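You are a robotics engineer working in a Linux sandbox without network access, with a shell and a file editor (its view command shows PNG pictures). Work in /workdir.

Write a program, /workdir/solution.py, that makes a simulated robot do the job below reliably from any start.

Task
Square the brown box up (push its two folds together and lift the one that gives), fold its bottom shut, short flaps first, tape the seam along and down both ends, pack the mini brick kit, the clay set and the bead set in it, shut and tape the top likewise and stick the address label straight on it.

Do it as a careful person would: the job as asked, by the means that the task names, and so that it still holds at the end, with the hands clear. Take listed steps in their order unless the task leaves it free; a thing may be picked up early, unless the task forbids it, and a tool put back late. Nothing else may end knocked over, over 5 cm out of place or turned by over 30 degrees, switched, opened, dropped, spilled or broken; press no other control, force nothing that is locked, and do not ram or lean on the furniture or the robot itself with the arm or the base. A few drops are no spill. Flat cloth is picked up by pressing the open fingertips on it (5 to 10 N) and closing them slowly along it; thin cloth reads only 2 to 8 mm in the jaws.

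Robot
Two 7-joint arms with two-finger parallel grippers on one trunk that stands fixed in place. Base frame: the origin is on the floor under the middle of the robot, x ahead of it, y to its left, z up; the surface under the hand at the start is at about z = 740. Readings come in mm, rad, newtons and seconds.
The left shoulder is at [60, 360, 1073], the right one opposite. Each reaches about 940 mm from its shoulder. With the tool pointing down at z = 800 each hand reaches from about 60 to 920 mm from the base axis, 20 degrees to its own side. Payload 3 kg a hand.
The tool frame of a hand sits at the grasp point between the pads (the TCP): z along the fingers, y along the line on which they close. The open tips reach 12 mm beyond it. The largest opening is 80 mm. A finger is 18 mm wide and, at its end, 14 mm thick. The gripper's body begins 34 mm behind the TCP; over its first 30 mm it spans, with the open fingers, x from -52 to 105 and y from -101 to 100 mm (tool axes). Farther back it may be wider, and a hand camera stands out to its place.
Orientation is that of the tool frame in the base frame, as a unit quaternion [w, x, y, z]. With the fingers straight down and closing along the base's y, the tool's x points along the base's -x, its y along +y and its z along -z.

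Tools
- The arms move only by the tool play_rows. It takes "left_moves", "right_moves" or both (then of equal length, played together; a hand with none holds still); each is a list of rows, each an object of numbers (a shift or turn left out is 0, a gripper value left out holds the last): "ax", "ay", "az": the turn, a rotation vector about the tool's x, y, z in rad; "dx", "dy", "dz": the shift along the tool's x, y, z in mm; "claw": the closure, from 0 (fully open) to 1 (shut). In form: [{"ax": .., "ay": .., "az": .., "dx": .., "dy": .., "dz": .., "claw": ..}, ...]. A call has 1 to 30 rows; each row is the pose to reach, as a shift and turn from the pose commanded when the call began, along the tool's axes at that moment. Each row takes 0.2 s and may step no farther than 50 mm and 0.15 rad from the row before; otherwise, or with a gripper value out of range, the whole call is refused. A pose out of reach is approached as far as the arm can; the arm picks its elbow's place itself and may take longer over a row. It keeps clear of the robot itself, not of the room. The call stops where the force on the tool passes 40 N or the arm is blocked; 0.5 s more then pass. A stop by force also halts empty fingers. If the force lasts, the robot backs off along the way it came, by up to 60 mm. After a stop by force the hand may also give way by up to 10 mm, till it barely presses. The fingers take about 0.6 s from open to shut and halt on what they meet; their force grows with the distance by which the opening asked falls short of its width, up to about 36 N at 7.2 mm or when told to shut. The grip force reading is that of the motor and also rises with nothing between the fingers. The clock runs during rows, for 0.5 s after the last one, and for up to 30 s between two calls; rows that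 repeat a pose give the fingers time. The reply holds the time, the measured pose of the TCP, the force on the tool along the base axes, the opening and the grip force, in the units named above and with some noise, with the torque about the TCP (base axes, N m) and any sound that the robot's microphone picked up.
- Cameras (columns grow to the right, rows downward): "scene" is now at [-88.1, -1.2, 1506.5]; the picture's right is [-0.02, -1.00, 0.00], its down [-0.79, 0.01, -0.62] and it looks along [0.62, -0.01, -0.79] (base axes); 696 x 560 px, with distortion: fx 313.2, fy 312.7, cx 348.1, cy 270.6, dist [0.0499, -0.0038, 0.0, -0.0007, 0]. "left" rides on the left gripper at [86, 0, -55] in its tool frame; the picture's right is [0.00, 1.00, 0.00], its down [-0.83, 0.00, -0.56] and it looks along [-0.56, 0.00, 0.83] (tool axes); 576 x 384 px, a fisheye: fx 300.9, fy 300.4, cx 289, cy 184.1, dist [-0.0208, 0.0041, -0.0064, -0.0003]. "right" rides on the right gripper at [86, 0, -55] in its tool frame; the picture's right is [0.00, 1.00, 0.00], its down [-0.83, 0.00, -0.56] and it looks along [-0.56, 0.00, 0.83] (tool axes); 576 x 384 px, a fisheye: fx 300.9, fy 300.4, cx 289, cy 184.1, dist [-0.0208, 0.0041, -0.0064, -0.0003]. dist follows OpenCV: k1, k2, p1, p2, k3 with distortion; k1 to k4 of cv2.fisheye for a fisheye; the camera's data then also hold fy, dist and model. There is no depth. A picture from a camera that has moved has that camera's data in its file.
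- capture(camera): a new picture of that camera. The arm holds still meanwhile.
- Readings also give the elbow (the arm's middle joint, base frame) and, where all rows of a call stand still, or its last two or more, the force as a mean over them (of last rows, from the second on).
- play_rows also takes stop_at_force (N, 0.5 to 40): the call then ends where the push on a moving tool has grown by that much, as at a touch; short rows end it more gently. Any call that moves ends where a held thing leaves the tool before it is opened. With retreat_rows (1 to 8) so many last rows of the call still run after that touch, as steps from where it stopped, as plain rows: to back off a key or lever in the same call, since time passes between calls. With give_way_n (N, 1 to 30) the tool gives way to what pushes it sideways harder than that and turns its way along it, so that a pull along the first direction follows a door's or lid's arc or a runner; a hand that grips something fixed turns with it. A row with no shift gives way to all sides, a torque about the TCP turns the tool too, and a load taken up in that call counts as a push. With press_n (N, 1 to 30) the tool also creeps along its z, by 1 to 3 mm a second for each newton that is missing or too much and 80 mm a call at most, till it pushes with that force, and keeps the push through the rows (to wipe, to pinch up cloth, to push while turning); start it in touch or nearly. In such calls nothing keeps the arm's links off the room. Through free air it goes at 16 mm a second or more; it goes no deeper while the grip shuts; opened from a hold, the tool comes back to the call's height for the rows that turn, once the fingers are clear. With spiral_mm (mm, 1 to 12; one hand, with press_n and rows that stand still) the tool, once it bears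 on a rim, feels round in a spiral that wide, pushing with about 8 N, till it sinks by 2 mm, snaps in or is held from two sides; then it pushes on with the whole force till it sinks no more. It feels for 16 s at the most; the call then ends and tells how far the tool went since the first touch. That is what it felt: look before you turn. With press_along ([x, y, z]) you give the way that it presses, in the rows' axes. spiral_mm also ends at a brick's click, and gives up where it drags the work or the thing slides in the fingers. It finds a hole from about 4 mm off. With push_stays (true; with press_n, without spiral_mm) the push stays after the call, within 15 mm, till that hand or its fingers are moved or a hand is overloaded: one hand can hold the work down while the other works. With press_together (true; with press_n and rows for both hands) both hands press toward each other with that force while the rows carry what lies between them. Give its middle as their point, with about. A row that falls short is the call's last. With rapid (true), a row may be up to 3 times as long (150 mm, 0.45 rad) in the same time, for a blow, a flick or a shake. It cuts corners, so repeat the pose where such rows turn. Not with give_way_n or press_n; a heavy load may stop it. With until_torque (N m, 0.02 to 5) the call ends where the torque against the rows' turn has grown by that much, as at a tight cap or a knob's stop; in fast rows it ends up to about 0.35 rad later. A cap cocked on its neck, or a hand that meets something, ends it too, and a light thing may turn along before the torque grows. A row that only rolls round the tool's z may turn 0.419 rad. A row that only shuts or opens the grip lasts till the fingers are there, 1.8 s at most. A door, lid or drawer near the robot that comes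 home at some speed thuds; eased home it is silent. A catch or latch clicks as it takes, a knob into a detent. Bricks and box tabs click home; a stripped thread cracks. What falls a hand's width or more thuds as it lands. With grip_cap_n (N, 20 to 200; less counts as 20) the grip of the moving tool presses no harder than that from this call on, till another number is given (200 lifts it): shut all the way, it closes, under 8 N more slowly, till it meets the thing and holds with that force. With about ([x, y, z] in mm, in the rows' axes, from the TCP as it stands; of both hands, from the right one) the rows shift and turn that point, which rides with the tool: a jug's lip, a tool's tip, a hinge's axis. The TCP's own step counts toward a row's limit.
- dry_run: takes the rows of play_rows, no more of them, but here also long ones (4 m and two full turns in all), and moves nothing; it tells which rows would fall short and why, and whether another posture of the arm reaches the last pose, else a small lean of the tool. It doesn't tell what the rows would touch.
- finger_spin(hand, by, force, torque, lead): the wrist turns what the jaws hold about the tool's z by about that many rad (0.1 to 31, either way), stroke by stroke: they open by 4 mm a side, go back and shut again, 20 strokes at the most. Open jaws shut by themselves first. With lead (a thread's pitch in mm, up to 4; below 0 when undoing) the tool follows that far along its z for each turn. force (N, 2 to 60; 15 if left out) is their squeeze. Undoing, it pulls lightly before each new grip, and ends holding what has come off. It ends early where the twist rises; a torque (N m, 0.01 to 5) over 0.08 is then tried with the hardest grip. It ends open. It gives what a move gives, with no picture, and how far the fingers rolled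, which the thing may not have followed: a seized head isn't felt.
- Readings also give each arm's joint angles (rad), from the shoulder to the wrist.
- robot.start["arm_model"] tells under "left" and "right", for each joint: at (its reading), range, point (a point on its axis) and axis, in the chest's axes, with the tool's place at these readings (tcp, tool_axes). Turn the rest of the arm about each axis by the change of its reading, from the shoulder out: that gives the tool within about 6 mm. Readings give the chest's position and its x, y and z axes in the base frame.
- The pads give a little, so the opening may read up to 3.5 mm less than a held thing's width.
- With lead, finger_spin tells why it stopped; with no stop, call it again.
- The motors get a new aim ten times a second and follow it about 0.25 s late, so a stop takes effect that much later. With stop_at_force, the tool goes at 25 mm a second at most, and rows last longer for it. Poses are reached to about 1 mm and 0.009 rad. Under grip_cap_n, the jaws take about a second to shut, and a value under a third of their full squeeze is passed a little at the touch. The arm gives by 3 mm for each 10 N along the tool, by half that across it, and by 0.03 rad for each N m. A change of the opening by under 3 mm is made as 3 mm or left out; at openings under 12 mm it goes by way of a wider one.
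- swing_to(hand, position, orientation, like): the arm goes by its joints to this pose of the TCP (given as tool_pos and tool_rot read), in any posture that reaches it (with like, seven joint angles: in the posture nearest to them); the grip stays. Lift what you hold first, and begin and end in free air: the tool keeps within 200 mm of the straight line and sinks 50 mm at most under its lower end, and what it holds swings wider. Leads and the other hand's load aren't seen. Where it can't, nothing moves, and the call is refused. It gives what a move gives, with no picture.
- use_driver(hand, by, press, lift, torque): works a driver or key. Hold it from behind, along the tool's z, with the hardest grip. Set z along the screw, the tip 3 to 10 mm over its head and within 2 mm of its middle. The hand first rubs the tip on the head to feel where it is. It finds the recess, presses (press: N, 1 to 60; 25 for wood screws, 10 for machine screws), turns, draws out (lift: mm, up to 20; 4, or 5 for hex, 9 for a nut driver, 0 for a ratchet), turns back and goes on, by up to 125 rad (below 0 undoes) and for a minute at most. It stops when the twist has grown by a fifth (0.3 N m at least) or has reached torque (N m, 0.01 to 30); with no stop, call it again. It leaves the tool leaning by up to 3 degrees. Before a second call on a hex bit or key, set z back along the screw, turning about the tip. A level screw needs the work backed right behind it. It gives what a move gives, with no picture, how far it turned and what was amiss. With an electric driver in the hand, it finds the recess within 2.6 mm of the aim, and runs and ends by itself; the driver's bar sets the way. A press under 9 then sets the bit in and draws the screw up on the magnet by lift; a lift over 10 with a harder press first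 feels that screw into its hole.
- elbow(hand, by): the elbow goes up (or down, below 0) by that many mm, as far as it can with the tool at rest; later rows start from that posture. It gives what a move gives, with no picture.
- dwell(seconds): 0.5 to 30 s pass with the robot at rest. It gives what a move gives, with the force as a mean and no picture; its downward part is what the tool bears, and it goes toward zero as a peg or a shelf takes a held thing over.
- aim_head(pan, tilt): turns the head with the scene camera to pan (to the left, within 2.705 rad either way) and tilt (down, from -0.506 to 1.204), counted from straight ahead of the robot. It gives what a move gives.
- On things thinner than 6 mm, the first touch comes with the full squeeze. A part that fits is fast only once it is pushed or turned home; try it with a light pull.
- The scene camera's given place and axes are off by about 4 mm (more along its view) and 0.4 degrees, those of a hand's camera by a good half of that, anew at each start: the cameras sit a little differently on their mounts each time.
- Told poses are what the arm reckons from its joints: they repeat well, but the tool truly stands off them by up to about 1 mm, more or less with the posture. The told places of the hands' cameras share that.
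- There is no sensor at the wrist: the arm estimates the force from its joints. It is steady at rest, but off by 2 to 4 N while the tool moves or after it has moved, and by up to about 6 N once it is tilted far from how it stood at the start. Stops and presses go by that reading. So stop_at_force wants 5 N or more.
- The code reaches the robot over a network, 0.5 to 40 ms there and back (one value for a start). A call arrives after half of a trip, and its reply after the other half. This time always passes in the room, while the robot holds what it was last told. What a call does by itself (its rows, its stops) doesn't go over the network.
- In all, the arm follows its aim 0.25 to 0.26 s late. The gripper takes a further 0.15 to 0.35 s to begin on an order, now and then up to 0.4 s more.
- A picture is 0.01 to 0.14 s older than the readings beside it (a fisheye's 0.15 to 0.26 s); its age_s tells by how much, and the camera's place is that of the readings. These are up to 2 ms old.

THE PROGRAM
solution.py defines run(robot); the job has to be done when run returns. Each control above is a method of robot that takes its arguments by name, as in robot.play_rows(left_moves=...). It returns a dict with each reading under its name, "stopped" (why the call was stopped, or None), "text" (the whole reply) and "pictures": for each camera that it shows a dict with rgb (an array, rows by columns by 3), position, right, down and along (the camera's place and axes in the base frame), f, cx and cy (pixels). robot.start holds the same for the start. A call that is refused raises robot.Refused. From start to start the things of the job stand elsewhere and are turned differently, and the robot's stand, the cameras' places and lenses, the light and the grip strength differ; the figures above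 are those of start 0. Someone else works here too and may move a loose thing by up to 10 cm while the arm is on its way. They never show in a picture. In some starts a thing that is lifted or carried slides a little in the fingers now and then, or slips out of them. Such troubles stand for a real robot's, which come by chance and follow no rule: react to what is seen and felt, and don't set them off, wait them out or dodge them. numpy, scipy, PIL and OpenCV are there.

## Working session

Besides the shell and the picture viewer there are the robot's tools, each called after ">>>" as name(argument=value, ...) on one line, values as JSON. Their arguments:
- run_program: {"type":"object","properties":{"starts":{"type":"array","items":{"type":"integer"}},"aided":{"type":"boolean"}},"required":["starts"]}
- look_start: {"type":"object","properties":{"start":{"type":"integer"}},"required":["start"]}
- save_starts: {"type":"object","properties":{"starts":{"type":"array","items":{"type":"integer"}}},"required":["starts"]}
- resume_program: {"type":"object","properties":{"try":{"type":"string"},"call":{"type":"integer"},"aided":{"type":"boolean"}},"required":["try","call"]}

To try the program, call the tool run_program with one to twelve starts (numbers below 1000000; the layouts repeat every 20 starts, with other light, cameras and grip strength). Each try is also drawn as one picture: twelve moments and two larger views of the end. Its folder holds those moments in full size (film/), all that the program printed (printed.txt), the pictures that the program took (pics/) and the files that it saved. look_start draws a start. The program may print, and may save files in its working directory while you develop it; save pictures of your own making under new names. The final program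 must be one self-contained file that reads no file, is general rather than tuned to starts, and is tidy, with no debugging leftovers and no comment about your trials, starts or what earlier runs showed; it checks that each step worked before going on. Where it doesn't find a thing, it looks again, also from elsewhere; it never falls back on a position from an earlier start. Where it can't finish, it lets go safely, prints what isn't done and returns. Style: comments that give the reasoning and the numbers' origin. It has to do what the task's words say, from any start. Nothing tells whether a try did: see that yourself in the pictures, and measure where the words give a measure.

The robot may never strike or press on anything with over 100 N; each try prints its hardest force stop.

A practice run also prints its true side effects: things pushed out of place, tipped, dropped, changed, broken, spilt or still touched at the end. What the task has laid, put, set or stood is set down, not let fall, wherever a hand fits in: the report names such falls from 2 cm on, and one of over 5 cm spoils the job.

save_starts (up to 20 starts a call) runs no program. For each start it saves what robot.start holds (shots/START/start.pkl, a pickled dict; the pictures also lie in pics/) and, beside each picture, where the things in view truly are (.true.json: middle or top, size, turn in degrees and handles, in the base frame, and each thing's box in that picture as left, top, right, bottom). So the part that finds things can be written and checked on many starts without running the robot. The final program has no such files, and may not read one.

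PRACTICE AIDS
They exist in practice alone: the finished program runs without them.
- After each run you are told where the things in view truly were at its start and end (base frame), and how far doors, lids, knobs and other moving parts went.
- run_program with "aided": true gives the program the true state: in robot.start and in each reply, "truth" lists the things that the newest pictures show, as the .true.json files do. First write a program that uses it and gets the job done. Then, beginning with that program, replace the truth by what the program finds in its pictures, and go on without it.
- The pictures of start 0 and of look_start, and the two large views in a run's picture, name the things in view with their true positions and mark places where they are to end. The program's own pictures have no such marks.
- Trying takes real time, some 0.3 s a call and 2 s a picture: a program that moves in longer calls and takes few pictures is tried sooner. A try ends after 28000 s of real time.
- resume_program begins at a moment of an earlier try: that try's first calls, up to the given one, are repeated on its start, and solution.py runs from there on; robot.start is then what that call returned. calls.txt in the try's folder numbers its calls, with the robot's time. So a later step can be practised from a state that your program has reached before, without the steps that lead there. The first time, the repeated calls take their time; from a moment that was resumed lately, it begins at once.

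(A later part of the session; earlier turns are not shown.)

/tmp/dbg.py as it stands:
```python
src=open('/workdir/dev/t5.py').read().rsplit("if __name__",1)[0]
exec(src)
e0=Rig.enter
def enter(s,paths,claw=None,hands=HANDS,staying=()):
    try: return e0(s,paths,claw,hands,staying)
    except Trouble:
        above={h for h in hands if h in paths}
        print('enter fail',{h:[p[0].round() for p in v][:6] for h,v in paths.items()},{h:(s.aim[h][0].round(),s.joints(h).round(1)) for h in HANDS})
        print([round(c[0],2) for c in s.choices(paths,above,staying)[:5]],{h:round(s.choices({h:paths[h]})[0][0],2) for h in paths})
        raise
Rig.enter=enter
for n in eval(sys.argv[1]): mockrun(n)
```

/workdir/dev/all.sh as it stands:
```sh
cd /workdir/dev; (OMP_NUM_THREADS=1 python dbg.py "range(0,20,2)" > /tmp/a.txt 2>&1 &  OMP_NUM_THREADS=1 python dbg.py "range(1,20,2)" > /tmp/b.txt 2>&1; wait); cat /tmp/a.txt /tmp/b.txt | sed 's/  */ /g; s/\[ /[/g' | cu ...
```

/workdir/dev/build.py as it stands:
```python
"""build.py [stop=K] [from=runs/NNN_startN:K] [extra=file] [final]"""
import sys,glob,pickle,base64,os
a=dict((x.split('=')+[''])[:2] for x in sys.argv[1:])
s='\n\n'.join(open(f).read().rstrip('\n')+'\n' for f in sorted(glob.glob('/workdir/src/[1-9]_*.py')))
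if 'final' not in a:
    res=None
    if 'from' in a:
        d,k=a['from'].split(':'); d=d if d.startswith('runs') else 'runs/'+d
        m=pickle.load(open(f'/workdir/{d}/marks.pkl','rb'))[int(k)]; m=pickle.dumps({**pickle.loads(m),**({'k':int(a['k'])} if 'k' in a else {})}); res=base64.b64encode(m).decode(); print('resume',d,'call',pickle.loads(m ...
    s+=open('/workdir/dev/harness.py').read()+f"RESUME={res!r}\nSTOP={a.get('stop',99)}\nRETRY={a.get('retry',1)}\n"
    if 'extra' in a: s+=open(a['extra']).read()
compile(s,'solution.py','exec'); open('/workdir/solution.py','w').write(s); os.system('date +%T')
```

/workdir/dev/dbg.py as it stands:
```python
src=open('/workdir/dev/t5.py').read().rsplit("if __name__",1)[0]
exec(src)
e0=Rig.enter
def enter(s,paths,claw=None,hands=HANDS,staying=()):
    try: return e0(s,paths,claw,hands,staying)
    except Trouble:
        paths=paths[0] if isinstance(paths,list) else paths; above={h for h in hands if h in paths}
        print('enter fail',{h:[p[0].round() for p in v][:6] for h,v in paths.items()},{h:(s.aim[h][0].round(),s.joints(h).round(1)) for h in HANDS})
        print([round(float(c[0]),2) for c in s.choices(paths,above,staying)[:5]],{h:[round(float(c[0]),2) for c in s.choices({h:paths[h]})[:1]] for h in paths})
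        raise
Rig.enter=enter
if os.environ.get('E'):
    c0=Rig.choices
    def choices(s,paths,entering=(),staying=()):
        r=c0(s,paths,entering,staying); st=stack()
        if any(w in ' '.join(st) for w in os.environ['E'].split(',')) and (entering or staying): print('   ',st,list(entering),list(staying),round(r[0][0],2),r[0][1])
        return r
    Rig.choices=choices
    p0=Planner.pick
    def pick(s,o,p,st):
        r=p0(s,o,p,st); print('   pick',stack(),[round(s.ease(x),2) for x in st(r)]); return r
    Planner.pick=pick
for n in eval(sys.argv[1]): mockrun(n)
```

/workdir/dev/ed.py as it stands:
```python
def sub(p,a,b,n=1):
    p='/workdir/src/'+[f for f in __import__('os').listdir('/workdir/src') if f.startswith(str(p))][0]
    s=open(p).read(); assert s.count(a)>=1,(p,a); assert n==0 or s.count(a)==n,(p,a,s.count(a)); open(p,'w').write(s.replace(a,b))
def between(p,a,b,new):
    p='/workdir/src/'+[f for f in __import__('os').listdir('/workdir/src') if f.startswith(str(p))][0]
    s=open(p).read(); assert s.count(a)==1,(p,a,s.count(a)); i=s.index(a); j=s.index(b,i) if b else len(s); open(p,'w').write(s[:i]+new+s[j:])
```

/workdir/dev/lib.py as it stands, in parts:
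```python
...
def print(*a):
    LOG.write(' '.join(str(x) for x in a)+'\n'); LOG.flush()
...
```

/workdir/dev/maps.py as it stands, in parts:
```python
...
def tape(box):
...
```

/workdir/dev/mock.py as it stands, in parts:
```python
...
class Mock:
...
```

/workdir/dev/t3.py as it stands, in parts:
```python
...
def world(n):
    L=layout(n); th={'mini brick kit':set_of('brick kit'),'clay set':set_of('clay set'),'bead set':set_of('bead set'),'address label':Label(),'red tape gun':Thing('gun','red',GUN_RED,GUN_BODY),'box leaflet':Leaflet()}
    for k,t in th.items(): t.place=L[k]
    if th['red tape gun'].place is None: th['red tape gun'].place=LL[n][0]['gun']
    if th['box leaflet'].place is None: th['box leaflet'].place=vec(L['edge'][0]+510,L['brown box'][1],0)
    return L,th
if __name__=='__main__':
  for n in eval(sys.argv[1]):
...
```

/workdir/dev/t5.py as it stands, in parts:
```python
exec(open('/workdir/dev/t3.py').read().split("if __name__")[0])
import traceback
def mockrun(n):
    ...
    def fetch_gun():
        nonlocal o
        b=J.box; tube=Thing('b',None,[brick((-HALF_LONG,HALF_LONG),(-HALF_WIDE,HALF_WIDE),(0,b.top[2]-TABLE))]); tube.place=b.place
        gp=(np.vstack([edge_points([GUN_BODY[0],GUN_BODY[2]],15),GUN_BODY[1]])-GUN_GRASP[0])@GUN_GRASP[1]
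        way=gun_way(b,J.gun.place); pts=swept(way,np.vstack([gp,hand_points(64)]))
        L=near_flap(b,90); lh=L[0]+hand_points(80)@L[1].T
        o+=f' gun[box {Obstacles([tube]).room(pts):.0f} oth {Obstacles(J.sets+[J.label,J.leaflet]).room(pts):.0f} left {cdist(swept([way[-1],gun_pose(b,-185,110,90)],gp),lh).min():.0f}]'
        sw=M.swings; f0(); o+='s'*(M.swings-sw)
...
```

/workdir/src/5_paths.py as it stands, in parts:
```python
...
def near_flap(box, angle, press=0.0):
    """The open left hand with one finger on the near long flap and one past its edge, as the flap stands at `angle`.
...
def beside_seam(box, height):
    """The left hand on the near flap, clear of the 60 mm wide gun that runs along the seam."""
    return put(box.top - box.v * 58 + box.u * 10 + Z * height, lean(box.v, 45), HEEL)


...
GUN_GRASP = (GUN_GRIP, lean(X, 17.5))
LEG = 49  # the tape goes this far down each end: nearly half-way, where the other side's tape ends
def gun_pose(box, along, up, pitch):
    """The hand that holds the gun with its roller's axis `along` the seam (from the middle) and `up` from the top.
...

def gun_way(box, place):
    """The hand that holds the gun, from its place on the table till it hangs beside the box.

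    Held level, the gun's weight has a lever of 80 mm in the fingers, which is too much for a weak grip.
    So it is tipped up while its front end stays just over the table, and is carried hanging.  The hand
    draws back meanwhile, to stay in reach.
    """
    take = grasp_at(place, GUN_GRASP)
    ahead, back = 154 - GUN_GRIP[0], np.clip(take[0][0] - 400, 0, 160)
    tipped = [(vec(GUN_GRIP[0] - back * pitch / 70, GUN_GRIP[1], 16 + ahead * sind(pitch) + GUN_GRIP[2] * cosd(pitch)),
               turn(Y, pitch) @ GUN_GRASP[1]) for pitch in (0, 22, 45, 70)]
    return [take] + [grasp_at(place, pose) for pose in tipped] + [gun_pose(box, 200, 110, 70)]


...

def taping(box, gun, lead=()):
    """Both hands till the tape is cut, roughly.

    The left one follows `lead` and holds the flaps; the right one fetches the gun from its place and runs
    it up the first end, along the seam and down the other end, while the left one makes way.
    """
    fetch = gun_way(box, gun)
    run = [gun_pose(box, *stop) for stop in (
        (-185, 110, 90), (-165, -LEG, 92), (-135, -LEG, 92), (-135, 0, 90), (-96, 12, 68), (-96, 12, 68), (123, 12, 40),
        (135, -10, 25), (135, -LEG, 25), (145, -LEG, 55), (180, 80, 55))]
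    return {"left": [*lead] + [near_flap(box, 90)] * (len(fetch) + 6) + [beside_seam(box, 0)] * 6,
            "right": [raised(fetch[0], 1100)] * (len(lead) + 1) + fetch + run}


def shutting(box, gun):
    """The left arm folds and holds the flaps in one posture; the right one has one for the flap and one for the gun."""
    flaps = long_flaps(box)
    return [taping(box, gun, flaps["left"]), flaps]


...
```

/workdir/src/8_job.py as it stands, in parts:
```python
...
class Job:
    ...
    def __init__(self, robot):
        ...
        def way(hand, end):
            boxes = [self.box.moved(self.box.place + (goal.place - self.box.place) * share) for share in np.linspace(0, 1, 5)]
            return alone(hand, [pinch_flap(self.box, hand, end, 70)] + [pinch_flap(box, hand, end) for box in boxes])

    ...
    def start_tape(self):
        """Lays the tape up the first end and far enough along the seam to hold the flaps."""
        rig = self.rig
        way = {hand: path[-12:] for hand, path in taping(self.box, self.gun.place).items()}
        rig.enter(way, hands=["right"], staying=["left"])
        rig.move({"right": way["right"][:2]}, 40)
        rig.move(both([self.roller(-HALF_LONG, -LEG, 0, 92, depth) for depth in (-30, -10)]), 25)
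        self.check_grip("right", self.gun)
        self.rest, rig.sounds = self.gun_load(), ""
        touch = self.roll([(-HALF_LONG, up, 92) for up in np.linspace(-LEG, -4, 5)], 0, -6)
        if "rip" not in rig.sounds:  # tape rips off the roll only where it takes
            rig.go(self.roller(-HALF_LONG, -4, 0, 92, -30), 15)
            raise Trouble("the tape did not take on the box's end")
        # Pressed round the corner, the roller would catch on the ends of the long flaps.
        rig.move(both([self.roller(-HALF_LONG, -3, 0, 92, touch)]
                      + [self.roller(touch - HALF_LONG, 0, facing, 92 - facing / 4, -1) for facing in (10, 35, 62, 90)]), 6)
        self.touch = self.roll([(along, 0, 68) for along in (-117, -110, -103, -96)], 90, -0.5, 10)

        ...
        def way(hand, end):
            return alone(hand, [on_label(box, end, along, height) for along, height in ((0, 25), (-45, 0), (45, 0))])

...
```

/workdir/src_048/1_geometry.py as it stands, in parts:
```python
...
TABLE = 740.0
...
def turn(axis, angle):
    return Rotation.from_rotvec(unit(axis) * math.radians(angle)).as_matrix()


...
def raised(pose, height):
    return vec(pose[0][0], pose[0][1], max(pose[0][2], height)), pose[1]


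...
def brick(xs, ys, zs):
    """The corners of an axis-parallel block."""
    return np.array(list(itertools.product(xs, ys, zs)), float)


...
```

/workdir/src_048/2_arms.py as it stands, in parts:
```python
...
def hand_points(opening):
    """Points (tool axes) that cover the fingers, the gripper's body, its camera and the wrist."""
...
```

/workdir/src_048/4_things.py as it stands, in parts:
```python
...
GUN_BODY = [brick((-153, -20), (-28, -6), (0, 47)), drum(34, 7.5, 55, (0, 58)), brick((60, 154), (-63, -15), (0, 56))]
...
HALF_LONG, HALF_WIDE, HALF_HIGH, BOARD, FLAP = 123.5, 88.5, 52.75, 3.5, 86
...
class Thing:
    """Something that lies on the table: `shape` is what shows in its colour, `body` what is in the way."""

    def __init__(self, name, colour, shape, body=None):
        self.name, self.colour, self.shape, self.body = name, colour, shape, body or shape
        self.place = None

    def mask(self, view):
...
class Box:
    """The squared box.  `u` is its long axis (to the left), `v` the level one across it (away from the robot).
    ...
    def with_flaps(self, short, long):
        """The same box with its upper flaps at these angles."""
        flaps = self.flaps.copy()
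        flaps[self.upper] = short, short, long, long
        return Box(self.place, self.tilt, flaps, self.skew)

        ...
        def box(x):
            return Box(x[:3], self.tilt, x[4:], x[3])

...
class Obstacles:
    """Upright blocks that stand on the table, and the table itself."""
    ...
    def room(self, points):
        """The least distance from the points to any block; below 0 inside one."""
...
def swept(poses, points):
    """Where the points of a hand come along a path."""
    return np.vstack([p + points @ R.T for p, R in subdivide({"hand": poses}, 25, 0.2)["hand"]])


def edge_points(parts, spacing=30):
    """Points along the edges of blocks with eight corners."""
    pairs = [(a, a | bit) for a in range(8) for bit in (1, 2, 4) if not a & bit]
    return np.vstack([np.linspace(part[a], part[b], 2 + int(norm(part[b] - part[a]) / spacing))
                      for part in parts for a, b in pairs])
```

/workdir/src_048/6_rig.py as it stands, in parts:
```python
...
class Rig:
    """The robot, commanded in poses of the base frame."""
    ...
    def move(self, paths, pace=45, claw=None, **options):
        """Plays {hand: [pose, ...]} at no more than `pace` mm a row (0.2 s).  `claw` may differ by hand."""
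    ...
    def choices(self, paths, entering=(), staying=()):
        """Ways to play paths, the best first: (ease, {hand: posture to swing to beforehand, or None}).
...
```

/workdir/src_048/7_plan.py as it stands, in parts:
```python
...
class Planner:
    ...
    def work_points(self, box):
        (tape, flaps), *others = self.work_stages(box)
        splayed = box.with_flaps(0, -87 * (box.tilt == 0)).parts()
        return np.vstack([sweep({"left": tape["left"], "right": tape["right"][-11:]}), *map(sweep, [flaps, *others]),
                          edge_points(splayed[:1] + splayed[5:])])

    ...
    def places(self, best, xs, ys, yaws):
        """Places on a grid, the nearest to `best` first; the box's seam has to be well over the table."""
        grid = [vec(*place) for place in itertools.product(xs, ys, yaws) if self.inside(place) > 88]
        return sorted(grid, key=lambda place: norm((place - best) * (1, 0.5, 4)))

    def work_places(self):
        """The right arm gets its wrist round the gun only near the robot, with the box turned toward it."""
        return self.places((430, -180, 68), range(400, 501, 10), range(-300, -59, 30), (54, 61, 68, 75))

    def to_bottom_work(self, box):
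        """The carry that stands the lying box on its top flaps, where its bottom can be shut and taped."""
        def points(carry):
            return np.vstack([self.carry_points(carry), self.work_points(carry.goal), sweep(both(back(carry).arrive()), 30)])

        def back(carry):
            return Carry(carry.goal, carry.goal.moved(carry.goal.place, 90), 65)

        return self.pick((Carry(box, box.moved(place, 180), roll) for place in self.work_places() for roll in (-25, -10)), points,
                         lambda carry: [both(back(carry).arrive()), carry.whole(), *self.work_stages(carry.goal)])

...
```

```bash
cd /workdir; PYTHONPATH=dev python - <<'E'
from ed import *
sub(5,'''def gun_way(box, place):''','''def gun_aloft(box, along):
    """The gun hanging over the seam, swung out by 25 degrees, which keeps it 45 mm off the hand on the flaps."""
    position, R = gun_pose(box, along, 110, 90)
    return position, turn(box.u, -25) @ R


def gun_way(box, place):''')
sub(5,"back * pitch / 70","back * pitch / 65")
sub(5,"for pitch in (0, 22, 45, 70)]","for pitch in (0, 20, 42, 65)]")
sub(5,"[gun_pose(box, 200, 110, 70)]","[gun_aloft(box, 200)]")
sub(5,'''    run = [gun_pose(box, *stop) for stop in (
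        (-185, 110, 90), (-165, -LEG, 92),''','''    run = [gun_aloft(box, -185)] + [gun_pose(box, *stop) for stop in (
        (-165, -LEG, 92),''')
E
sed -i 's/swept(\[way\[-1\],gun_pose(b,-185,110,90)\],gp)/swept([way[-1],gun_aloft(b,-185)],gp)/' dev/t5.py; time bash dev/all.sh
```

```text
 0 [420 -150 68] gun[box 100 oth 188 left 46]s retS [480 -220 90] [430 -150 68] brL clL(room 2) beR gun[box 108 oth 188 left 46]s staS retS | sim 617s swings 24 cpu 18
 2 clL slide[-15. 30. 0.] [440 -180 68] gun[box 34 oth 148 left 46]s [480 -140 90] [430 -150 68] brR clL beR gun[box 65 oth 183 left 46]s | sim 647s swings 30 cpu 15
 4 [470 -180 68] gun[box 94 oth 91 left 46]s [500 -240 90] [470 -120 68] brL gap17=23 clL beR gun[box 108 oth 91 left 46]s | sim 614s swings 25 cpu 13
 6 brR [450 -210 68] gap6=20 gun[box 95 oth 183 left 46]s staS retS [460 -200 90] [430 -150 68] brR clR beR gun[box 108 oth 183 left 46]s | sim 632s swings 29 cpu 23
 8 brL slide[-30. 0. 8.] [440 -180 68] gun[box 90 oth 46 left 46]s staS retS [480 -180 90] [430 -150 68] brL clL beL gun[box 103 oth 46 left 46]s staS | sim 649s swings 30 cpu 15
10 [440 -180 68] gun[box 84 oth 237 left 46]s [480 -180 90] [430 -150 68] brL clL beL(room 3) gun[box 103 oth 237 left 46]s | sim 603s swings 23 cpu 13
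12 [430 -150 68] gun[box 104 oth 141 left 46]s [460 -220 90] [430 -150 68] brL clL beR gun[box 109 oth 141 left 46]s | sim 612s swings 25 cpu 16
14 [440 -180 68] gun[box 61 oth 135 left 46]s [480 -160 90] [430 -150 68] brL clL beL(room 4) gun[box 92 oth 135 left 46]s retS | sim 612s swings 25 cpu 13
16 slide[0. -15. 0.] [440 -180 68] gun[box 87 oth 148 left 46]s [460 -180 90] [430 -150 68] brL clL beR gun[box 102 oth 184 left 46]s retS | sim 624s swings 26 cpu 19
18 slide[-30. 15. 16.] [420 -210 61] gun[box 91 oth 232 left 46]s [500 -300 110] [430 -210 61] brR clL beL lim20=0.06 gun[box 101 oth 232 left 46]s staS | sim 625s swings 24 cpu 44
 1 [400 -180 68] gun[box 85 oth 202 left 46]s staS retS [480 -140 90] [430 -150 68] brR clL beR gun[box 104 oth 202 left 46]s staS | sim 616s swings 28 cpu 27
 3 slide[-15. 0. 0.] [440 -180 68] gun[box 21 oth 158 left 46]s [480 -160 90] [430 -150 68] brR clL beL gun[box 53 oth 158 left 46]s | sim 606s swings 20 cpu 13
 5 slide[0. 30. 0.] [440 -180 68] gun[box 101 oth 96 left 46] [460 -180 90] [430 -150 68] brL clL beL lim19=0.05 gun[box 109 oth 96 left 46]s | sim 624s swings 25 cpu 14
 7 [420 -150 68] gun[box 100 oth 177 left 46]s retS [480 -200 90] lim14=0.00 [430 -150 68] brR clL beL gun[box 108 oth 177 left 46]s staS retS | sim 612s swings 26 cpu 17
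 9 slide[0. -15. 8.] clL slide[0. 0. 8.] [440 -180 68] gun[box 61 oth 196 left 46]s [480 -180 90] [430 -150 68] brR clL beL gun[box 96 oth 196 left 46]s | sim 656s swings 27 cpu 19
11 [440 -180 68] gun[box 93 oth 147 left 46]s [480 -180 90] [430 -150 68] brL clL beR gun[box 106 oth 147 left 46]s staS retS | sim 605s swings 24 cpu 13
13 [440 -180 68] gun[box 69 oth 179 left 46]s [480 -180 90] [430 -150 68] brL clL beR gun[box 98 oth 179 left 46]s staS | sim 599s swings 23 cpu 17
15 [440 -180 68] gun[box 68 oth 183 left 46]s staS retS [460 -160 90] [430 -150 68] brR clR(room -1) beL gun[box 98 oth 183 left 46]s retS | sim 614s swings 31 cpu 13
17 slide[-15. -15. 0.] [440 -180 68] gun[box 88 oth 105 left 46]s [480 -180 90] [450 -150 68] brL clL beR gun[box 105 oth 165 left 46]s staS | sim 628s swings 27 cpu 23
19 [420 -150 68] gun[box 98 oth 147 left 46]s retS [480 -180 90] lim14=0.05 [450 -150 68] brL clL beR(room -1) gun[box 107 oth 147 left 46]s | sim 611s swings 24 cpu 22
real	3m10.444s
user	5m56.916s
sys	0m6.160s
```

```bash
cd /workdir/dev; cat > t7.py <<'E'
exec(open('/workdir/dev/t3.py').read().split("if __name__")[0])
gp=(np.vstack([edge_points([GUN_BODY[0],GUN_BODY[2]],10),GUN_BODY[1]])-GUN_GRASP[0])@GUN_GRASP[1]
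for out,off,up,out2,off2 in eval(sys.argv[1]):
    def gun_aloft(box,along):
        p,R=gun_pose(box,along,up,90); o,f=(out,off) if along>0 else (out2,off2); return p+box.v*f,turn(box.u,-o)@R
    b=Box((440,-180,68),180); L=near_flap(b,90); lh=L[0]+np.vstack([hand_points(80),edge_points([brick((-25,25),(-101,101),(-37,-105)),brick((25,105),(-16,16),(-50,-80))],10)])@L[1].T
    o=f'{out,off,up,out2,off2} clear {cdist(swept([gun_aloft(b,200),gun_aloft(b,-185),gun_pose(b,-165,-LEG,92)],gp),lh).min():.0f}:'
    for n in (0,1,2,4,6,7,8,12,15,17,19):
        L,th=world(n); rig=Rig(Mock(n)); g=th['red tape gun'].place
        o+=' '+'/'.join(f'{100*rig.choices(shutting(b,g))[0][0]:.0f}' for b in (Box((440,-180,68),180),Box((430,-150,68),0).with_flaps(0,-87)))
    print(o,flush=True)
E
(OMP_NUM_THREADS=1 python t7.py "[(0,0,110,0,0),(25,0,110,25,0),(0,45,110,0,45),(10,25,110,10,25),(0,30,140,0,30)]" &  OMP_NUM_THREADS=1 python t7.py "[(25,20,110,0,30),(25,30,110,5,0),(0,60,110,0,30),(0,60,110,25,0),(0,0,210,0,0)]"; wait)
```

```text
(25, 20, 110, 0, 30) clear 17: 17/16 17/16 17/16 14/16 17/16 17/16 17/16 11/12 14/16 7/16 15/16
(0, 0, 110, 0, 0) clear 2: 14/16 17/16 17/16 14/16 17/16 17/16 14/16 17/16 14/16 17/16 17/16
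(25, 30, 110, 5, 0) clear 13: 17/16 17/16 17/16 17/16 17/16 17/16 17/16 17/15 14/16 14/16 17/16
(25, 0, 110, 25, 0) clear 46: 6/16 -43/16 17/16 14/16 -3/16 2/16 14/13 11/16 14/16 7/7 11/11
(0, 45, 110, 0, 45) clear 11: -109/16 -95/16 -22/16 -30/16 -34/16 -111/16 -112/16 -78/16 -35/16 -96/16 -110/16
(0, 60, 110, 0, 30) clear 8: 17/16 14/16 17/16 17/16 17/16 17/16 17/16 17/16 14/16 14/16 17/16
(10, 25, 110, 10, 25) clear 19: 17/16 17/16 17/16 17/16 17/16 17/16 17/16 17/16 14/16 14/16 17/16
(0, 60, 110, 25, 0) clear 26: 17/16 14/16 17/16 17/16 17/16 17/16 17/16 17/16 14/16 14/16 17/16
(0, 30, 140, 0, 30) clear 15: -113/16 -97/16 -1/16 -97/16 -104/16 -117/16 -119/16 -8/16 -10/16 -6/16 -114/16
(0, 0, 210, 0, 0) clear 37: -59/16 -55/16 -51/16 -68/16 -70/16 -68/16 -61/16 -56/16 -62/16 -59/16 -65/16
```

```bash
cd /workdir/dev; (OMP_NUM_THREADS=1 python t7.py "[(10,45,110,20,10),(12,40,110,12,40),(15,30,110,15,30),(10,50,110,10,50),(15,40,100,15,40)]" &  OMP_NUM_THREADS=1 python t7.py "[(15,20,110,15,20),(10,35,115,10,35),(10,60,110,25,0),(15,50,110,15,15),(10,60,110,10,30)]"; wait)
```

```text
(10, 45, 110, 20, 10) clear 36: 17/16 14/16 17/16 17/16 17/16 17/16 17/16 17/16 14/16 14/16 17/16
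(15, 20, 110, 15, 20) clear 30: 17/16 17/16 17/16 14/16 17/16 17/16 17/16 17/16 14/16 14/16 17/16
(10, 35, 115, 10, 35) clear 30: 17/16 17/16 17/16 17/16 17/16 17/16 17/16 17/16 14/16 14/16 17/16
(12, 40, 110, 12, 40) clear 38: 10/16 10/16 13/16 7/16 4/16 6/16 9/16 11/16 9/16 9/16 8/16
(10, 60, 110, 25, 0) clear 48: 17/16 14/16 17/16 17/16 17/16 17/16 17/16 17/16 14/16 14/16 17/16
(15, 30, 110, 15, 30) clear 39: 17/16 17/16 17/16 17/16 17/16 17/16 17/16 17/16 14/16 14/16 17/16
(10, 50, 110, 10, 50) clear 41: -394/16 -376/16 -161/16 -2617/16 -2622/16 -2645/16 -366/16 -152/16 -382/16 -400/16 -2652/16
(15, 50, 110, 15, 15) clear 37: 17/16 14/16 17/16 17/16 17/16 17/16 17/16 17/16 14/16 14/16 17/16
(15, 40, 100, 15, 40) clear 42: 14/16 17/16 14/16 14/16 14/16 14/16 14/16 14/16 14/16 17/16 14/16
(10, 60, 110, 10, 30) clear 33: 17/16 14/16 17/16 17/16 17/16 17/16 17/16 17/16 14/16 14/16 17/16
```

```bash
cd /workdir; PYTHONPATH=dev python - <<'E'
from ed import *
sub(5,'''    """The gun hanging over the seam, swung out by 25 degrees, which keeps it 45 mm off the hand on the flaps."""
    position, R = gun_pose(box, along, 110, 90)
    return position, turn(box.u, -25) @ R''','''    """The gun hanging beyond the seam and swung out a little: within reach, yet 35 mm off the hand on the flaps."""
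    position, R = gun_pose(box, along, 110, 90)
    return position + box.v * 28, turn(box.u, -15) @ R''')
E
time bash dev/all.sh
```

```text
 0 [440 -180 68] gun[box 94 oth 188 left 37]s [480 -220 90] [430 -150 68] brL clL(room 2) beR gun[box 102 oth 188 left 37]s | sim 608s swings 23 cpu 14
 2 clL slide[-15. 30. 0.] [440 -180 68] gun[box 34 oth 148 left 37]s [480 -140 90] [430 -150 68] brR clL beR gun[box 65 oth 183 left 37]s | sim 646s swings 29 cpu 15
 4 FAIL 4 turn_bottom_up: there is no place on the table where the arms can do the next step [('turn_bottom_up', 337), ('to_bottom_work', 106), ('pick', 53)] {'left': array([[-1.5, -0.8, 1.7, 1.4, 0.9, 1.9, 0.2]]), 'right': array([[1.5, -0.3, -1.6, 1.8, -0.4, 1.6, -0.1]])} | sim 54s swings 2 cpu 17
 6 brR [440 -180 68] gun[box 95 oth 183 left 37]s [460 -200 90] [430 -150 68] brR clR beR gun[box 102 oth 183 left 37]s | sim 641s swings 31 cpu 14
 8 brL slide[-30. 0. 8.] [440 -180 68] gun[box 89 oth 46 left 37]s [480 -180 90] [430 -150 68] brL clL beL gun[box 100 oth 46 left 37]s | sim 642s swings 27 cpu 15
10 [440 -180 68] gun[box 85 oth 237 left 37]s [480 -180 90] [430 -150 68] brL clL beL(room 3) gun[box 99 oth 237 left 37]s | sim 602s swings 22 cpu 13
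12 [440 -180 68] gun[box 99 oth 141 left 37]s [460 -220 90] [430 -150 68] brL clL beR gun[box 104 oth 141 left 37]s | sim 602s swings 21 cpu 14
14 [440 -180 68] gun[box 61 oth 135 left 37]s [480 -160 90] [430 -150 68] brL clL beL(room 4) gun[box 92 oth 135 left 37]s | sim 609s swings 24 cpu 13
16 slide[0. -15. 0.] [440 -180 68] gun[box 87 oth 148 left 37]s [460 -180 90] [430 -150 68] brL clL beR gun[box 99 oth 184 left 37]s | sim 615s swings 23 cpu 14
18 slide[-30. 15. 16.] [450 -210 68] gap6=20 gun[box 94 oth 232 left 37]s [500 -300 110] [440 -210 61] brR clL beL gun[box 98 oth 232 left 37]s staS | sim 618s swings 24 cpu 36
 1 [440 -180 68] gun[box 90 oth 202 left 37]s [480 -140 90] [430 -150 68] brR clL beR gun[box 100 oth 202 left 37]s | sim 603s swings 22 cpu 13
 3 slide[-15. 0. 0.] [440 -180 68] gun[box 21 oth 158 left 37]s [480 -160 90] [430 -150 68] brR clL beL gun[box 53 oth 158 left 37]s | sim 606s swings 20 cpu 13
 5 slide[0. 30. 0.] [440 -180 68] gun[box 97 oth 96 left 37]s [460 -180 90] [430 -150 68] brL clL beL lim19=0.05 gun[box 103 oth 96 left 37]s | sim 630s swings 28 cpu 14
 7 [440 -180 68] gun[box 94 oth 177 left 37]s [480 -200 90] [430 -150 68] brR clL beL gun[box 102 oth 177 left 37]s | sim 602s swings 22 cpu 13
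 9 slide[0. -15. 8.] clL slide[0. 0. 8.] [440 -180 68] gun[box 61 oth 196 left 37]s [480 -180 90] [430 -150 68] brR clL beL gun[box 93 oth 196 left 37]s retS | sim 654s swings 26 cpu 18
11 [440 -180 68] gun[box 91 oth 147 left 37]s [480 -180 90] [430 -150 68] brL clL beR gun[box 101 oth 147 left 37]s | sim 600s swings 22 cpu 13
13 [440 -180 68] gun[box 69 oth 179 left 37]s [480 -180 90] [430 -150 68] brL clL beR gun[box 95 oth 179 left 37]s | sim 596s swings 21 cpu 13
15 [440 -180 68] gun[box 68 oth 183 left 37]s [460 -160 90] [430 -150 68] brR clR(room -1) beL gun[box 95 oth 183 left 37]s | sim 611s swings 28 cpu 12
17 slide[-15. -15. 0.] [440 -180 68] gun[box 89 oth 105 left 37]s [480 -180 90] [430 -150 68] brL clL beR gun[box 100 oth 165 left 37]s | sim 626s swings 27 cpu 14
19 [440 -180 68] gun[box 92 oth 147 left 37]s [480 -180 90] [430 -150 68] brL clL beR(room -1) gun[box 101 oth 147 left 37]s | sim 610s swings 23 cpu 13
real	2m45.645s
user	4m54.269s
sys	0m5.991s
```

```bash
cd /workdir; PYTHONPATH=dev python - <<'E'
from ed import *
between(5,'''    fetch = gun_way(box, gun)''','''def shutting''','''    fetch = gun_way(box, gun) + [gun_aloft(box, -100)]
    run = gun_run(box)
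    return {"left": [*lead] + [near_flap(box, 90)] * (len(fetch) + 6) + [beside_seam(box, 0)] * (len(run) - 5),
            "right": [raised(fetch[0], 1100)] * (len(lead) + 1) + fetch + run}


''')
sub(5,'''def taping(box, gun, lead=()):
    """Both hands till the tape is cut, roughly.

    The left one follows `lead` and holds the flaps; the right one fetches the gun from its place and runs
    it up the first end, along the seam and down the other end, while the left one makes way.
    """''','''def gun_run(box):
    """The gun's way up the first end, along the seam and down the other end, roughly."""
    return [gun_pose(box, *stop) for stop in (
        (-172, 40, 90), (-165, -LEG, 92), (-135, -LEG, 92), (-135, 0, 90), (-96, 12, 68), (-96, 12, 68), (123, 12, 40),
        (135, -10, 25), (135, -LEG, 25), (145, -LEG, 55), (180, 80, 55))]


def taping(box, gun, lead=()):
    """Both hands till the tape is cut.

    The left one follows `lead`, holds the flaps and later makes way; the right one fetches the gun and tapes.
    """''')
sub(8,'''path[-12:] for hand''','''path[-13:] for hand''')
sub(8,'''rig.move({"right": way["right"][:2]}, 40)''','''rig.move({"right": way["right"][:3]}, 40)''')
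sub(7,'''"right": tape["right"][-11:]}''','''"right": gun_run(box)}''')
E
sed -i 's/gun_aloft(b,-185)\]/gun_aloft(b,-100),gun_run(b)[0]]/' dev/t5.py; time bash dev/all.sh
```

```text
 0 [440 -180 68] gun[box 94 oth 188 left 37]s [480 -220 90] [430 -150 68] brL clL(room 2) beR gun[box 102 oth 188 left 37]s | sim 607s swings 23 cpu 13
 2 clL slide[-15. 30. 0.] [440 -180 68] gun[box 34 oth 148 left 37]s [480 -140 90] [430 -150 68] brR clL beR gun[box 65 oth 183 left 37]s retS | sim 644s swings 29 cpu 15
 4 [470 -180 68] gun[box 92 oth 91 left 37]s [500 -240 90] [470 -120 68] brL gap17=23 clL beR gun[box 103 oth 91 left 37]s | sim 612s swings 25 cpu 13
 6 brR [440 -180 68] gun[box 95 oth 183 left 37]s [460 -200 90] [430 -150 68] brR clR beR gun[box 102 oth 183 left 37]s | sim 643s swings 31 cpu 14
 8 brL slide[-30. 0. 8.] [440 -180 68] gun[box 89 oth 46 left 37]s retS [480 -180 90] [430 -150 68] brL clL beL gun[box 100 oth 46 left 37]s retS | sim 641s swings 27 cpu 14
10 [440 -180 68] gun[box 85 oth 237 left 37]s [480 -180 90] [430 -150 68] brL clL beL(room 3) gun[box 99 oth 237 left 37]s | sim 601s swings 22 cpu 13
12 [440 -180 68] gun[box 99 oth 141 left 37]s [460 -220 90] [430 -150 68] brL clL beR gun[box 104 oth 141 left 37]s | sim 612s swings 26 cpu 14
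14 [440 -180 68] gun[box 61 oth 135 left 37]s [480 -160 90] [430 -150 68] brL clL beL(room 4) gun[box 92 oth 135 left 37]s | sim 608s swings 23 cpu 13
16 slide[0. -15. 0.] [440 -180 68] gun[box 87 oth 148 left 37]s [460 -180 90] [430 -150 68] brL clL beR gun[box 99 oth 184 left 37]s | sim 614s swings 23 cpu 14
18 slide[-30. 15. 16.] [450 -210 68] gap6=20 gun[box 94 oth 232 left 37]s [500 -300 110] [440 -210 61] brR clL beL gun[box 98 oth 232 left 37]s staS | sim 617s swings 24 cpu 42
 1 [440 -180 68] gun[box 90 oth 202 left 37]s [480 -140 90] [430 -150 68] brR clL beR gun[box 100 oth 202 left 37]s | sim 598s swings 21 cpu 13
 3 slide[-15. 0. 0.] [440 -180 68] gun[box 21 oth 158 left 37]s [480 -160 90] [430 -150 68] brR clL beL gun[box 53 oth 158 left 37]s | sim 605s swings 20 cpu 13
 5 slide[0. 30. 0.] [440 -180 68] gun[box 97 oth 96 left 37]s [460 -180 90] [430 -150 68] brL clL beL lim19=0.05 gun[box 103 oth 96 left 37]s staS | sim 631s swings 29 cpu 14
 7 [440 -180 68] gun[box 94 oth 177 left 37]s [480 -200 90] [430 -150 68] brR clL beL gun[box 102 oth 177 left 37]s | sim 601s swings 21 cpu 13
 9 slide[0. -15. 8.] clL slide[0. 0. 8.] [440 -180 68] gun[box 61 oth 196 left 37]s retS [480 -180 90] [430 -150 68] brR clL beL gun[box 93 oth 196 left 37]s retS | sim 659s swings 29 cpu 18
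11 [440 -180 68] gun[box 91 oth 147 left 37]s [480 -180 90] [430 -150 68] brL clL beR gun[box 101 oth 147 left 37]s | sim 599s swings 21 cpu 13
13 [440 -180 68] gun[box 69 oth 179 left 37]s [480 -180 90] [430 -150 68] brL clL beR gun[box 95 oth 179 left 37]s | sim 595s swings 21 cpu 13
15 [440 -180 68] gun[box 68 oth 183 left 37]s [460 -160 90] [430 -150 68] brR clR(room -1) beL gun[box 95 oth 183 left 37]s | sim 610s swings 28 cpu 12
17 slide[-15. -15. 0.] [440 -180 68] gun[box 89 oth 105 left 37]s [480 -180 90] [430 -150 68] brL clL beR gun[box 100 oth 165 left 37]s | sim 625s swings 27 cpu 13
19 [440 -180 68] gun[box 92 oth 147 left 37]s [480 -180 90] [430 -150 68] brL clL beR(room -1) gun[box 101 oth 147 left 37]s | sim 609s swings 23 cpu 14
real	2m45.011s
user	4m53.242s
sys	0m5.517s
```

```bash
cd /workdir; PYTHONPATH=dev python - <<'E'
from ed import *
between(7,'''        return self.places((430, -180, 68)''','''    def to_bottom_work''','''        for place in self.places((430, -180, 68), range(400, 501, 10), range(-300, -59, 30), (54, 61, 68, 75)):
            box = Box(place, 180)
            walls = brick((-HALF_LONG, HALF_LONG), (-HALF_WIDE, HALF_WIDE), (0, box.top[2] - TABLE))
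            fetching = swept(gun_way(box, self.gun.place), hand_points(64))
            if Obstacles([Thing("brown box", "brown", [walls], place=place)]).room(fetching) > self.ROOM:
                yield place

''')
sub(4,'''    def __init__(self, name, colour, shape, body=None):
        self.name, self.colour, self.shape, self.body = name, colour, shape, body or shape
        self.place = None
''','''    def __init__(self, name, colour, shape, body=None, place=None):
        self.name, self.colour, self.shape, self.body, self.place = name, colour, shape, body or shape, place
''')
E
cd dev; OMP_NUM_THREADS=1 python dbg.py "[3,18]"; cd ..; python dev/build.py
```

```text
 3 slide[-15.   0.   0.] [ 440 -180   68] gun[box 21 oth 158 left 37]s [ 480 -160   90] [ 430 -150   68] brR clL beL gun[box 53 oth 158 left 37]s | sim 605s swings 20 cpu 17
18 slide[-30.  15.  16.] [ 450 -210   68] gap6=20 gun[box 94 oth 232 left 37]s [ 500 -300  110] [ 440 -210   61] brR clL beL gun[box 98 oth 232 left 37]s staS | sim 617s swings 24 cpu 48
03:30:03
```

>>> run_program(starts=[20,27,58,24,34,35,30,25,31,32,33,36], aided=true)

```text
start 20: the program ran to its end; ended at 828 s after 651 calls; force stops 0; side effects: none; picture: runs/049_start20/film.png
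truly, at the start (base frame, mm): brown box middle [470.0, -155.0, 742.0], turned -90.0 degrees; mini brick kit middle [347.0, 144.0, 760.0], turned 100.0 degrees; brown box inside top [425.0, -155.0, 828.0], turned -90.0 degrees; clay set middle [611.0, 2.0, 760.0], turned -175.0 degrees; bead set middle [677.0, -171.0, 757.0], turned 130.0 degrees; address label middle [570.0, 120.0, 815.0], turned -90.0 degrees; label feeder middle [596.0, 120.0, 777.0], turned -90.0 degrees; brown box back top flap middle [564.0, -325.0, 752.0], turned to 0.0 degrees (shut 90.0, open 0.0); brown box back wall middle [470.0, -325.0, 752.0], turned to 178.0 degrees (shut 90.0, open 0.0); brown box front top flap middle [564.0, -155.0, 742.0], turned to 0.0 degrees (shut 90.0, open 0.0); brown box back bottom flap middle [376.0, -325.0, 752.0], turned to 0.0 degrees (shut 90.0, open 0.0); brown box left top flap middle [560.0, -120.0, 749.0], turned to 0.0 degrees (shut 90.0, open 0.0); brown box left wall middle [470.0, -120.0, 749.0], turned to 2.0 degrees (shut 90.0, open 0.0); brown box front bottom flap middle [376.0, -155.0, 742.0], turned to 0.0 degrees (shut 90.0, open 0.0); brown box left bottom flap middle [380.0, -120.0, 749.0], turned to 0.0 degrees (shut 90.0, open 0.0); box leaflet middle [869.0, -260.0, 873.0], turned -90.0 degrees
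truly, at the end (base frame, mm): brown box middle [506.0, -181.0, 792.0], turned -111.0 degrees; address label middle [382.0, -141.0, 845.0], turned 159.0 degrees; brown box left top flap middle [454.0, -79.0, 839.0], turned to 89.9 degrees (shut 90.0, open 0.0); brown box right top flap middle [394.0, -225.0, 839.0], turned to 89.9 degrees (shut 90.0, open 0.0); brown box left wall middle [468.0, -39.0, 792.0], turned to 88.2 degrees (shut 90.0, open 0.0); brown box front top flap middle [466.0, -166.0, 843.0], turned to 90.2 degrees (shut 90.0, open 0.0); brown box right wall middle [380.0, -266.0, 792.0], turned to 88.2 degrees (shut 90.0, open 0.0); label feeder middle [596.0, 120.0, 777.0], turned -90.0 degrees; brown box back top flap middle [382.0, -139.0, 843.0], turned to 90.2 degrees (shut 90.0, open 0.0); red tape gun middle [483.0, -590.0, 769.0], turned 12.0 degrees; brown box back wall middle [342.0, -123.0, 792.0], turned to 91.8 degrees (shut 90.0, open 0.0)
truly, parts that move: brown box back top flap turns from 90 (shut) to 0 (open) degrees: 0 at the start, -82.7 to 90.3 on the way, 90.2 at the end; brown box back wall turns from 90 (shut) to 0 (open) degrees: 178 at the start, 45.6 to 178 on the way, 91.8 at the end; brown box front top flap turns from 90 (shut) to 0 (open) degrees: 0 at the start, -124.1 to 90.5 on the way, 90.2 at the end; brown box back bottom flap turns from 90 (shut) to 0 (open) degrees: 0 at the start, 0 to 90.4 on the way, 90 at the end; brown box left top flap turns from 90 (shut) to 0 (open) degrees: 0 at the start, 0 to 120.5 on the way, 89.9 at the end; brown box left wall turns from 90 (shut) to 0 (open) degrees: 2 at the start, 2 to 134.4 on the way, 88.2 at the end; brown box front bottom flap turns from 90 (shut) to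 0 (open) degrees: 0 at the start, 0 to 90.4 on the way, 90 at the end; brown box left bottom flap turns from 90 (shut) to 0 (open) degrees: 0 at the start, 0 to 163.3 on the way, 89.7 at the end
[12 return_gun call 213] Could not put the tape gun back: stopped in row 30 (right hand): the held thing left the tool; the commanded pose is now the measured one.
The box is packed, taped and labelled.

start 27: the program ran to its end; ended at 609 s after 519 calls; force stops 0; side effects: none; picture: runs/049_start27/film.png
truly, at the start (base frame, mm): brown box middle [470.0, -155.0, 742.0], turned -90.0 degrees; mini brick kit middle [314.0, 197.0, 760.0], turned 87.0 degrees; brown box inside top [425.0, -155.0, 828.0], turned -90.0 degrees; clay set middle [426.0, 196.0, 760.0], turned -67.0 degrees; bead set middle [692.0, -53.0, 757.0], turned 8.0 degrees; address label middle [570.0, 120.0, 815.0], turned -90.0 degrees; label feeder middle [596.0, 120.0, 777.0], turned -90.0 degrees; brown box back top flap middle [564.0, -325.0, 752.0], turned to 0.0 degrees (shut 90.0, open 0.0); brown box front top flap middle [564.0, -155.0, 742.0], turned to 0.0 degrees (shut 90.0, open 0.0); brown box left top flap middle [560.0, -120.0, 749.0], turned to 0.0 degrees (shut 90.0, open 0.0); brown box back wall middle [470.0, -325.0, 752.0], turned to 178.0 degrees (shut 90.0, open 0.0); brown box left wall middle [470.0, -120.0, 749.0], turned to 2.0 degrees (shut 90.0, open 0.0); brown box back bottom flap middle [376.0, -325.0, 752.0], turned to 0.0 degrees (shut 90.0, open 0.0); brown box left bottom flap middle [380.0, -120.0, 749.0], turned to 0.0 degrees (shut 90.0, open 0.0); box leaflet middle [869.0, -260.0, 873.0], turned -90.0 degrees; brown box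 front bottom flap middle [376.0, -155.0, 742.0], turned to 0.0 degrees (shut 90.0, open 0.0)
truly, at the end (base frame, mm): brown box middle [362.0, -137.0, 876.0], turned -106.0 degrees; mini brick kit middle [314.0, 197.0, 760.0], turned 87.0 degrees; brown box inside top [445.0, -161.0, 921.0], turned -106.0 degrees; clay set middle [426.0, 196.0, 760.0], turned -67.0 degrees; bead set middle [692.0, -53.0, 757.0], turned 8.0 degrees; address label middle [570.0, 120.0, 815.0], turned -90.0 degrees; red tape gun middle [490.0, -583.0, 769.0], turned 12.0 degrees; brown box front bottom flap middle [403.0, -149.0, 927.0], turned to 90.4 degrees (shut 90.0, open 0.0); brown box back bottom flap middle [486.0, -177.0, 927.0], turned to 90.3 degrees (shut 90.0, open 0.0); brown box right bottom flap middle [423.0, -239.0, 920.0], turned to 94.0 degrees (shut 90.0, open 0.0); brown box right wall middle [410.0, -280.0, 876.0], turned to 88.6 degrees (shut 90.0, open 0.0); brown box back wall middle [527.0, -190.0, 876.0], turned to 91.4 degrees (shut 90.0, open 0.0); brown box right top flap middle [410.0, -280.0, 787.0], turned to -0.0 degrees (shut 90.0, open 0.0); brown box front top flap middle [362.0, -137.0, 783.0], turned to 0.6 degrees (shut 90.0, open 0.0); brown box back top flap middle [527.0, -189.0, 783.0], turned to 0.7 degrees (shut 90.0, open 0.0)
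truly, parts that move: brown box back top flap turns from 90 (shut) to 0 (open) degrees: 0 at the start, 0 to 5.9 on the way, 0.7 at the end; brown box front top flap turns from 90 (shut) to 0 (open) degrees: 0 at the start, -1.1 to 1 on the way, 0.6 at the end; brown box left top flap turns from 90 (shut) to 0 (open) degrees: 0 at the start, 0 to 0 on the way, -0 at the end; brown box back wall turns from 90 (shut) to 0 (open) degrees: 178 at the start, 45.3 to 178 on the way, 91.4 at the end; brown box left wall turns from 90 (shut) to 0 (open) degrees: 2 at the start, 2 to 134.7 on the way, 88.5 at the end; brown box back bottom flap turns from 90 (shut) to 0 (open) degrees: 0 at the start, 0 to 90.5 on the way, 90.3 at the end; brown box left bottom flap turns from 90 (shut) to 0 (open) degrees: 0 at the start, 0 to 164.2 on the way, 93.2 at the end; brown box front bottom flap turns from 90 (shut) to 0 (open) degrees: 0 at the start, 0 to 90.4 on the way, 90.4 at the end
[11 cut_tape call 212] Could not shut and tape the bottom: the tape did not take all the way.
[11 cut_tape call 356] Could not shut and tape the bottom: the tape did not take all the way.
[10 finish_tape call 501] Could not shut and tape the bottom: the tape gun did not meet the box.
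Not done: shut and tape the bottom; put the tape gun back; lay the box down; stand it up; draw it near; open its top wide; pack the brick kit; pack the clay set; pack the bead set; fold the top's short flaps; shut and tape the top; put the tape gun back; stick the label on; press the label on.

start 58: the program ran to its end; ended at 359 s after 307 calls; force stops 0; side effects: none; picture: runs/049_start58/film.png
truly, at the start (base frame, mm): brown box middle [394.0, -231.0, 742.0], turned -86.0 degrees; mini brick kit middle [315.0, 156.0, 760.0], turned -86.0 degrees; brown box inside top [349.0, -234.0, 828.0], turned -86.0 degrees; clay set middle [414.0, 227.0, 760.0], turned 109.0 degrees; bead set middle [642.0, -90.0, 757.0], turned 178.0 degrees; address label middle [437.0, 12.0, 815.0], turned -104.0 degrees; brown box back top flap middle [499.0, -394.0, 752.0], turned to 0.0 degrees (shut 90.0, open 0.0); label feeder middle [463.0, 6.0, 777.0], turned -104.0 degrees; brown box back wall middle [405.0, -400.0, 752.0], turned to 178.0 degrees (shut 90.0, open 0.0); brown box front top flap middle [487.0, -224.0, 742.0], turned to 0.0 degrees (shut 90.0, open 0.0); brown box left top flap middle [481.0, -190.0, 749.0], turned to 0.0 degrees (shut 90.0, open 0.0); brown box left wall middle [391.0, -196.0, 749.0], turned to 2.0 degrees (shut 90.0, open 0.0); red tape gun middle [463.0, -612.0, 769.0], turned 25.0 degrees; brown box back bottom flap middle [312.0, -406.0, 752.0], turned to 0.0 degrees (shut 90.0, open 0.0); brown box front bottom flap middle [300.0, -237.0, 742.0], turned to 0.0 degrees (shut 90.0, open 0.0); brown box left bottom flap middle [302.0, -202.0, 749.0], turned to 0.0 degrees (shut 90.0, open 0.0)
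truly, at the end (base frame, mm): brown box middle [370.0, -188.0, 876.0], turned -110.0 degrees; mini brick kit middle [315.0, 156.0, 760.0], turned -86.0 degrees; brown box inside top [452.0, -218.0, 921.0], turned -110.0 degrees; clay set middle [414.0, 227.0, 760.0], turned 109.0 degrees; bead set middle [642.0, -90.0, 757.0], turned 178.0 degrees; address label middle [437.0, 12.0, 815.0], turned -104.0 degrees; brown box back bottom flap middle [499.0, -242.0, 953.0], turned to 53.5 degrees (shut 90.0, open 0.0); brown box front bottom flap middle [403.0, -200.0, 953.0], turned to 53.5 degrees (shut 90.0, open 0.0); brown box left bottom flap middle [476.0, -146.0, 920.0], turned to 93.8 degrees (shut 90.0, open 0.0); brown box right bottom flap middle [426.0, -296.0, 920.0], turned to 94.3 degrees (shut 90.0, open 0.0); brown box back wall middle [531.0, -253.0, 876.0], turned to 92.3 degrees (shut 90.0, open 0.0); brown box left wall middle [492.0, -106.0, 876.0], turned to 87.7 degrees (shut 90.0, open 0.0); brown box right wall middle [410.0, -336.0, 876.0], turned to 87.7 degrees (shut 90.0, open 0.0); brown box left top flap middle [492.0, -106.0, 787.0], turned to 0.0 degrees (shut 90.0, open 0.0); brown box front top flap middle [370.0, -188.0, 783.0], turned to -0.2 degrees (shut 90.0, open 0.0); label feeder middle [463.0, 6.0, 777.0], turned -104.0 degrees
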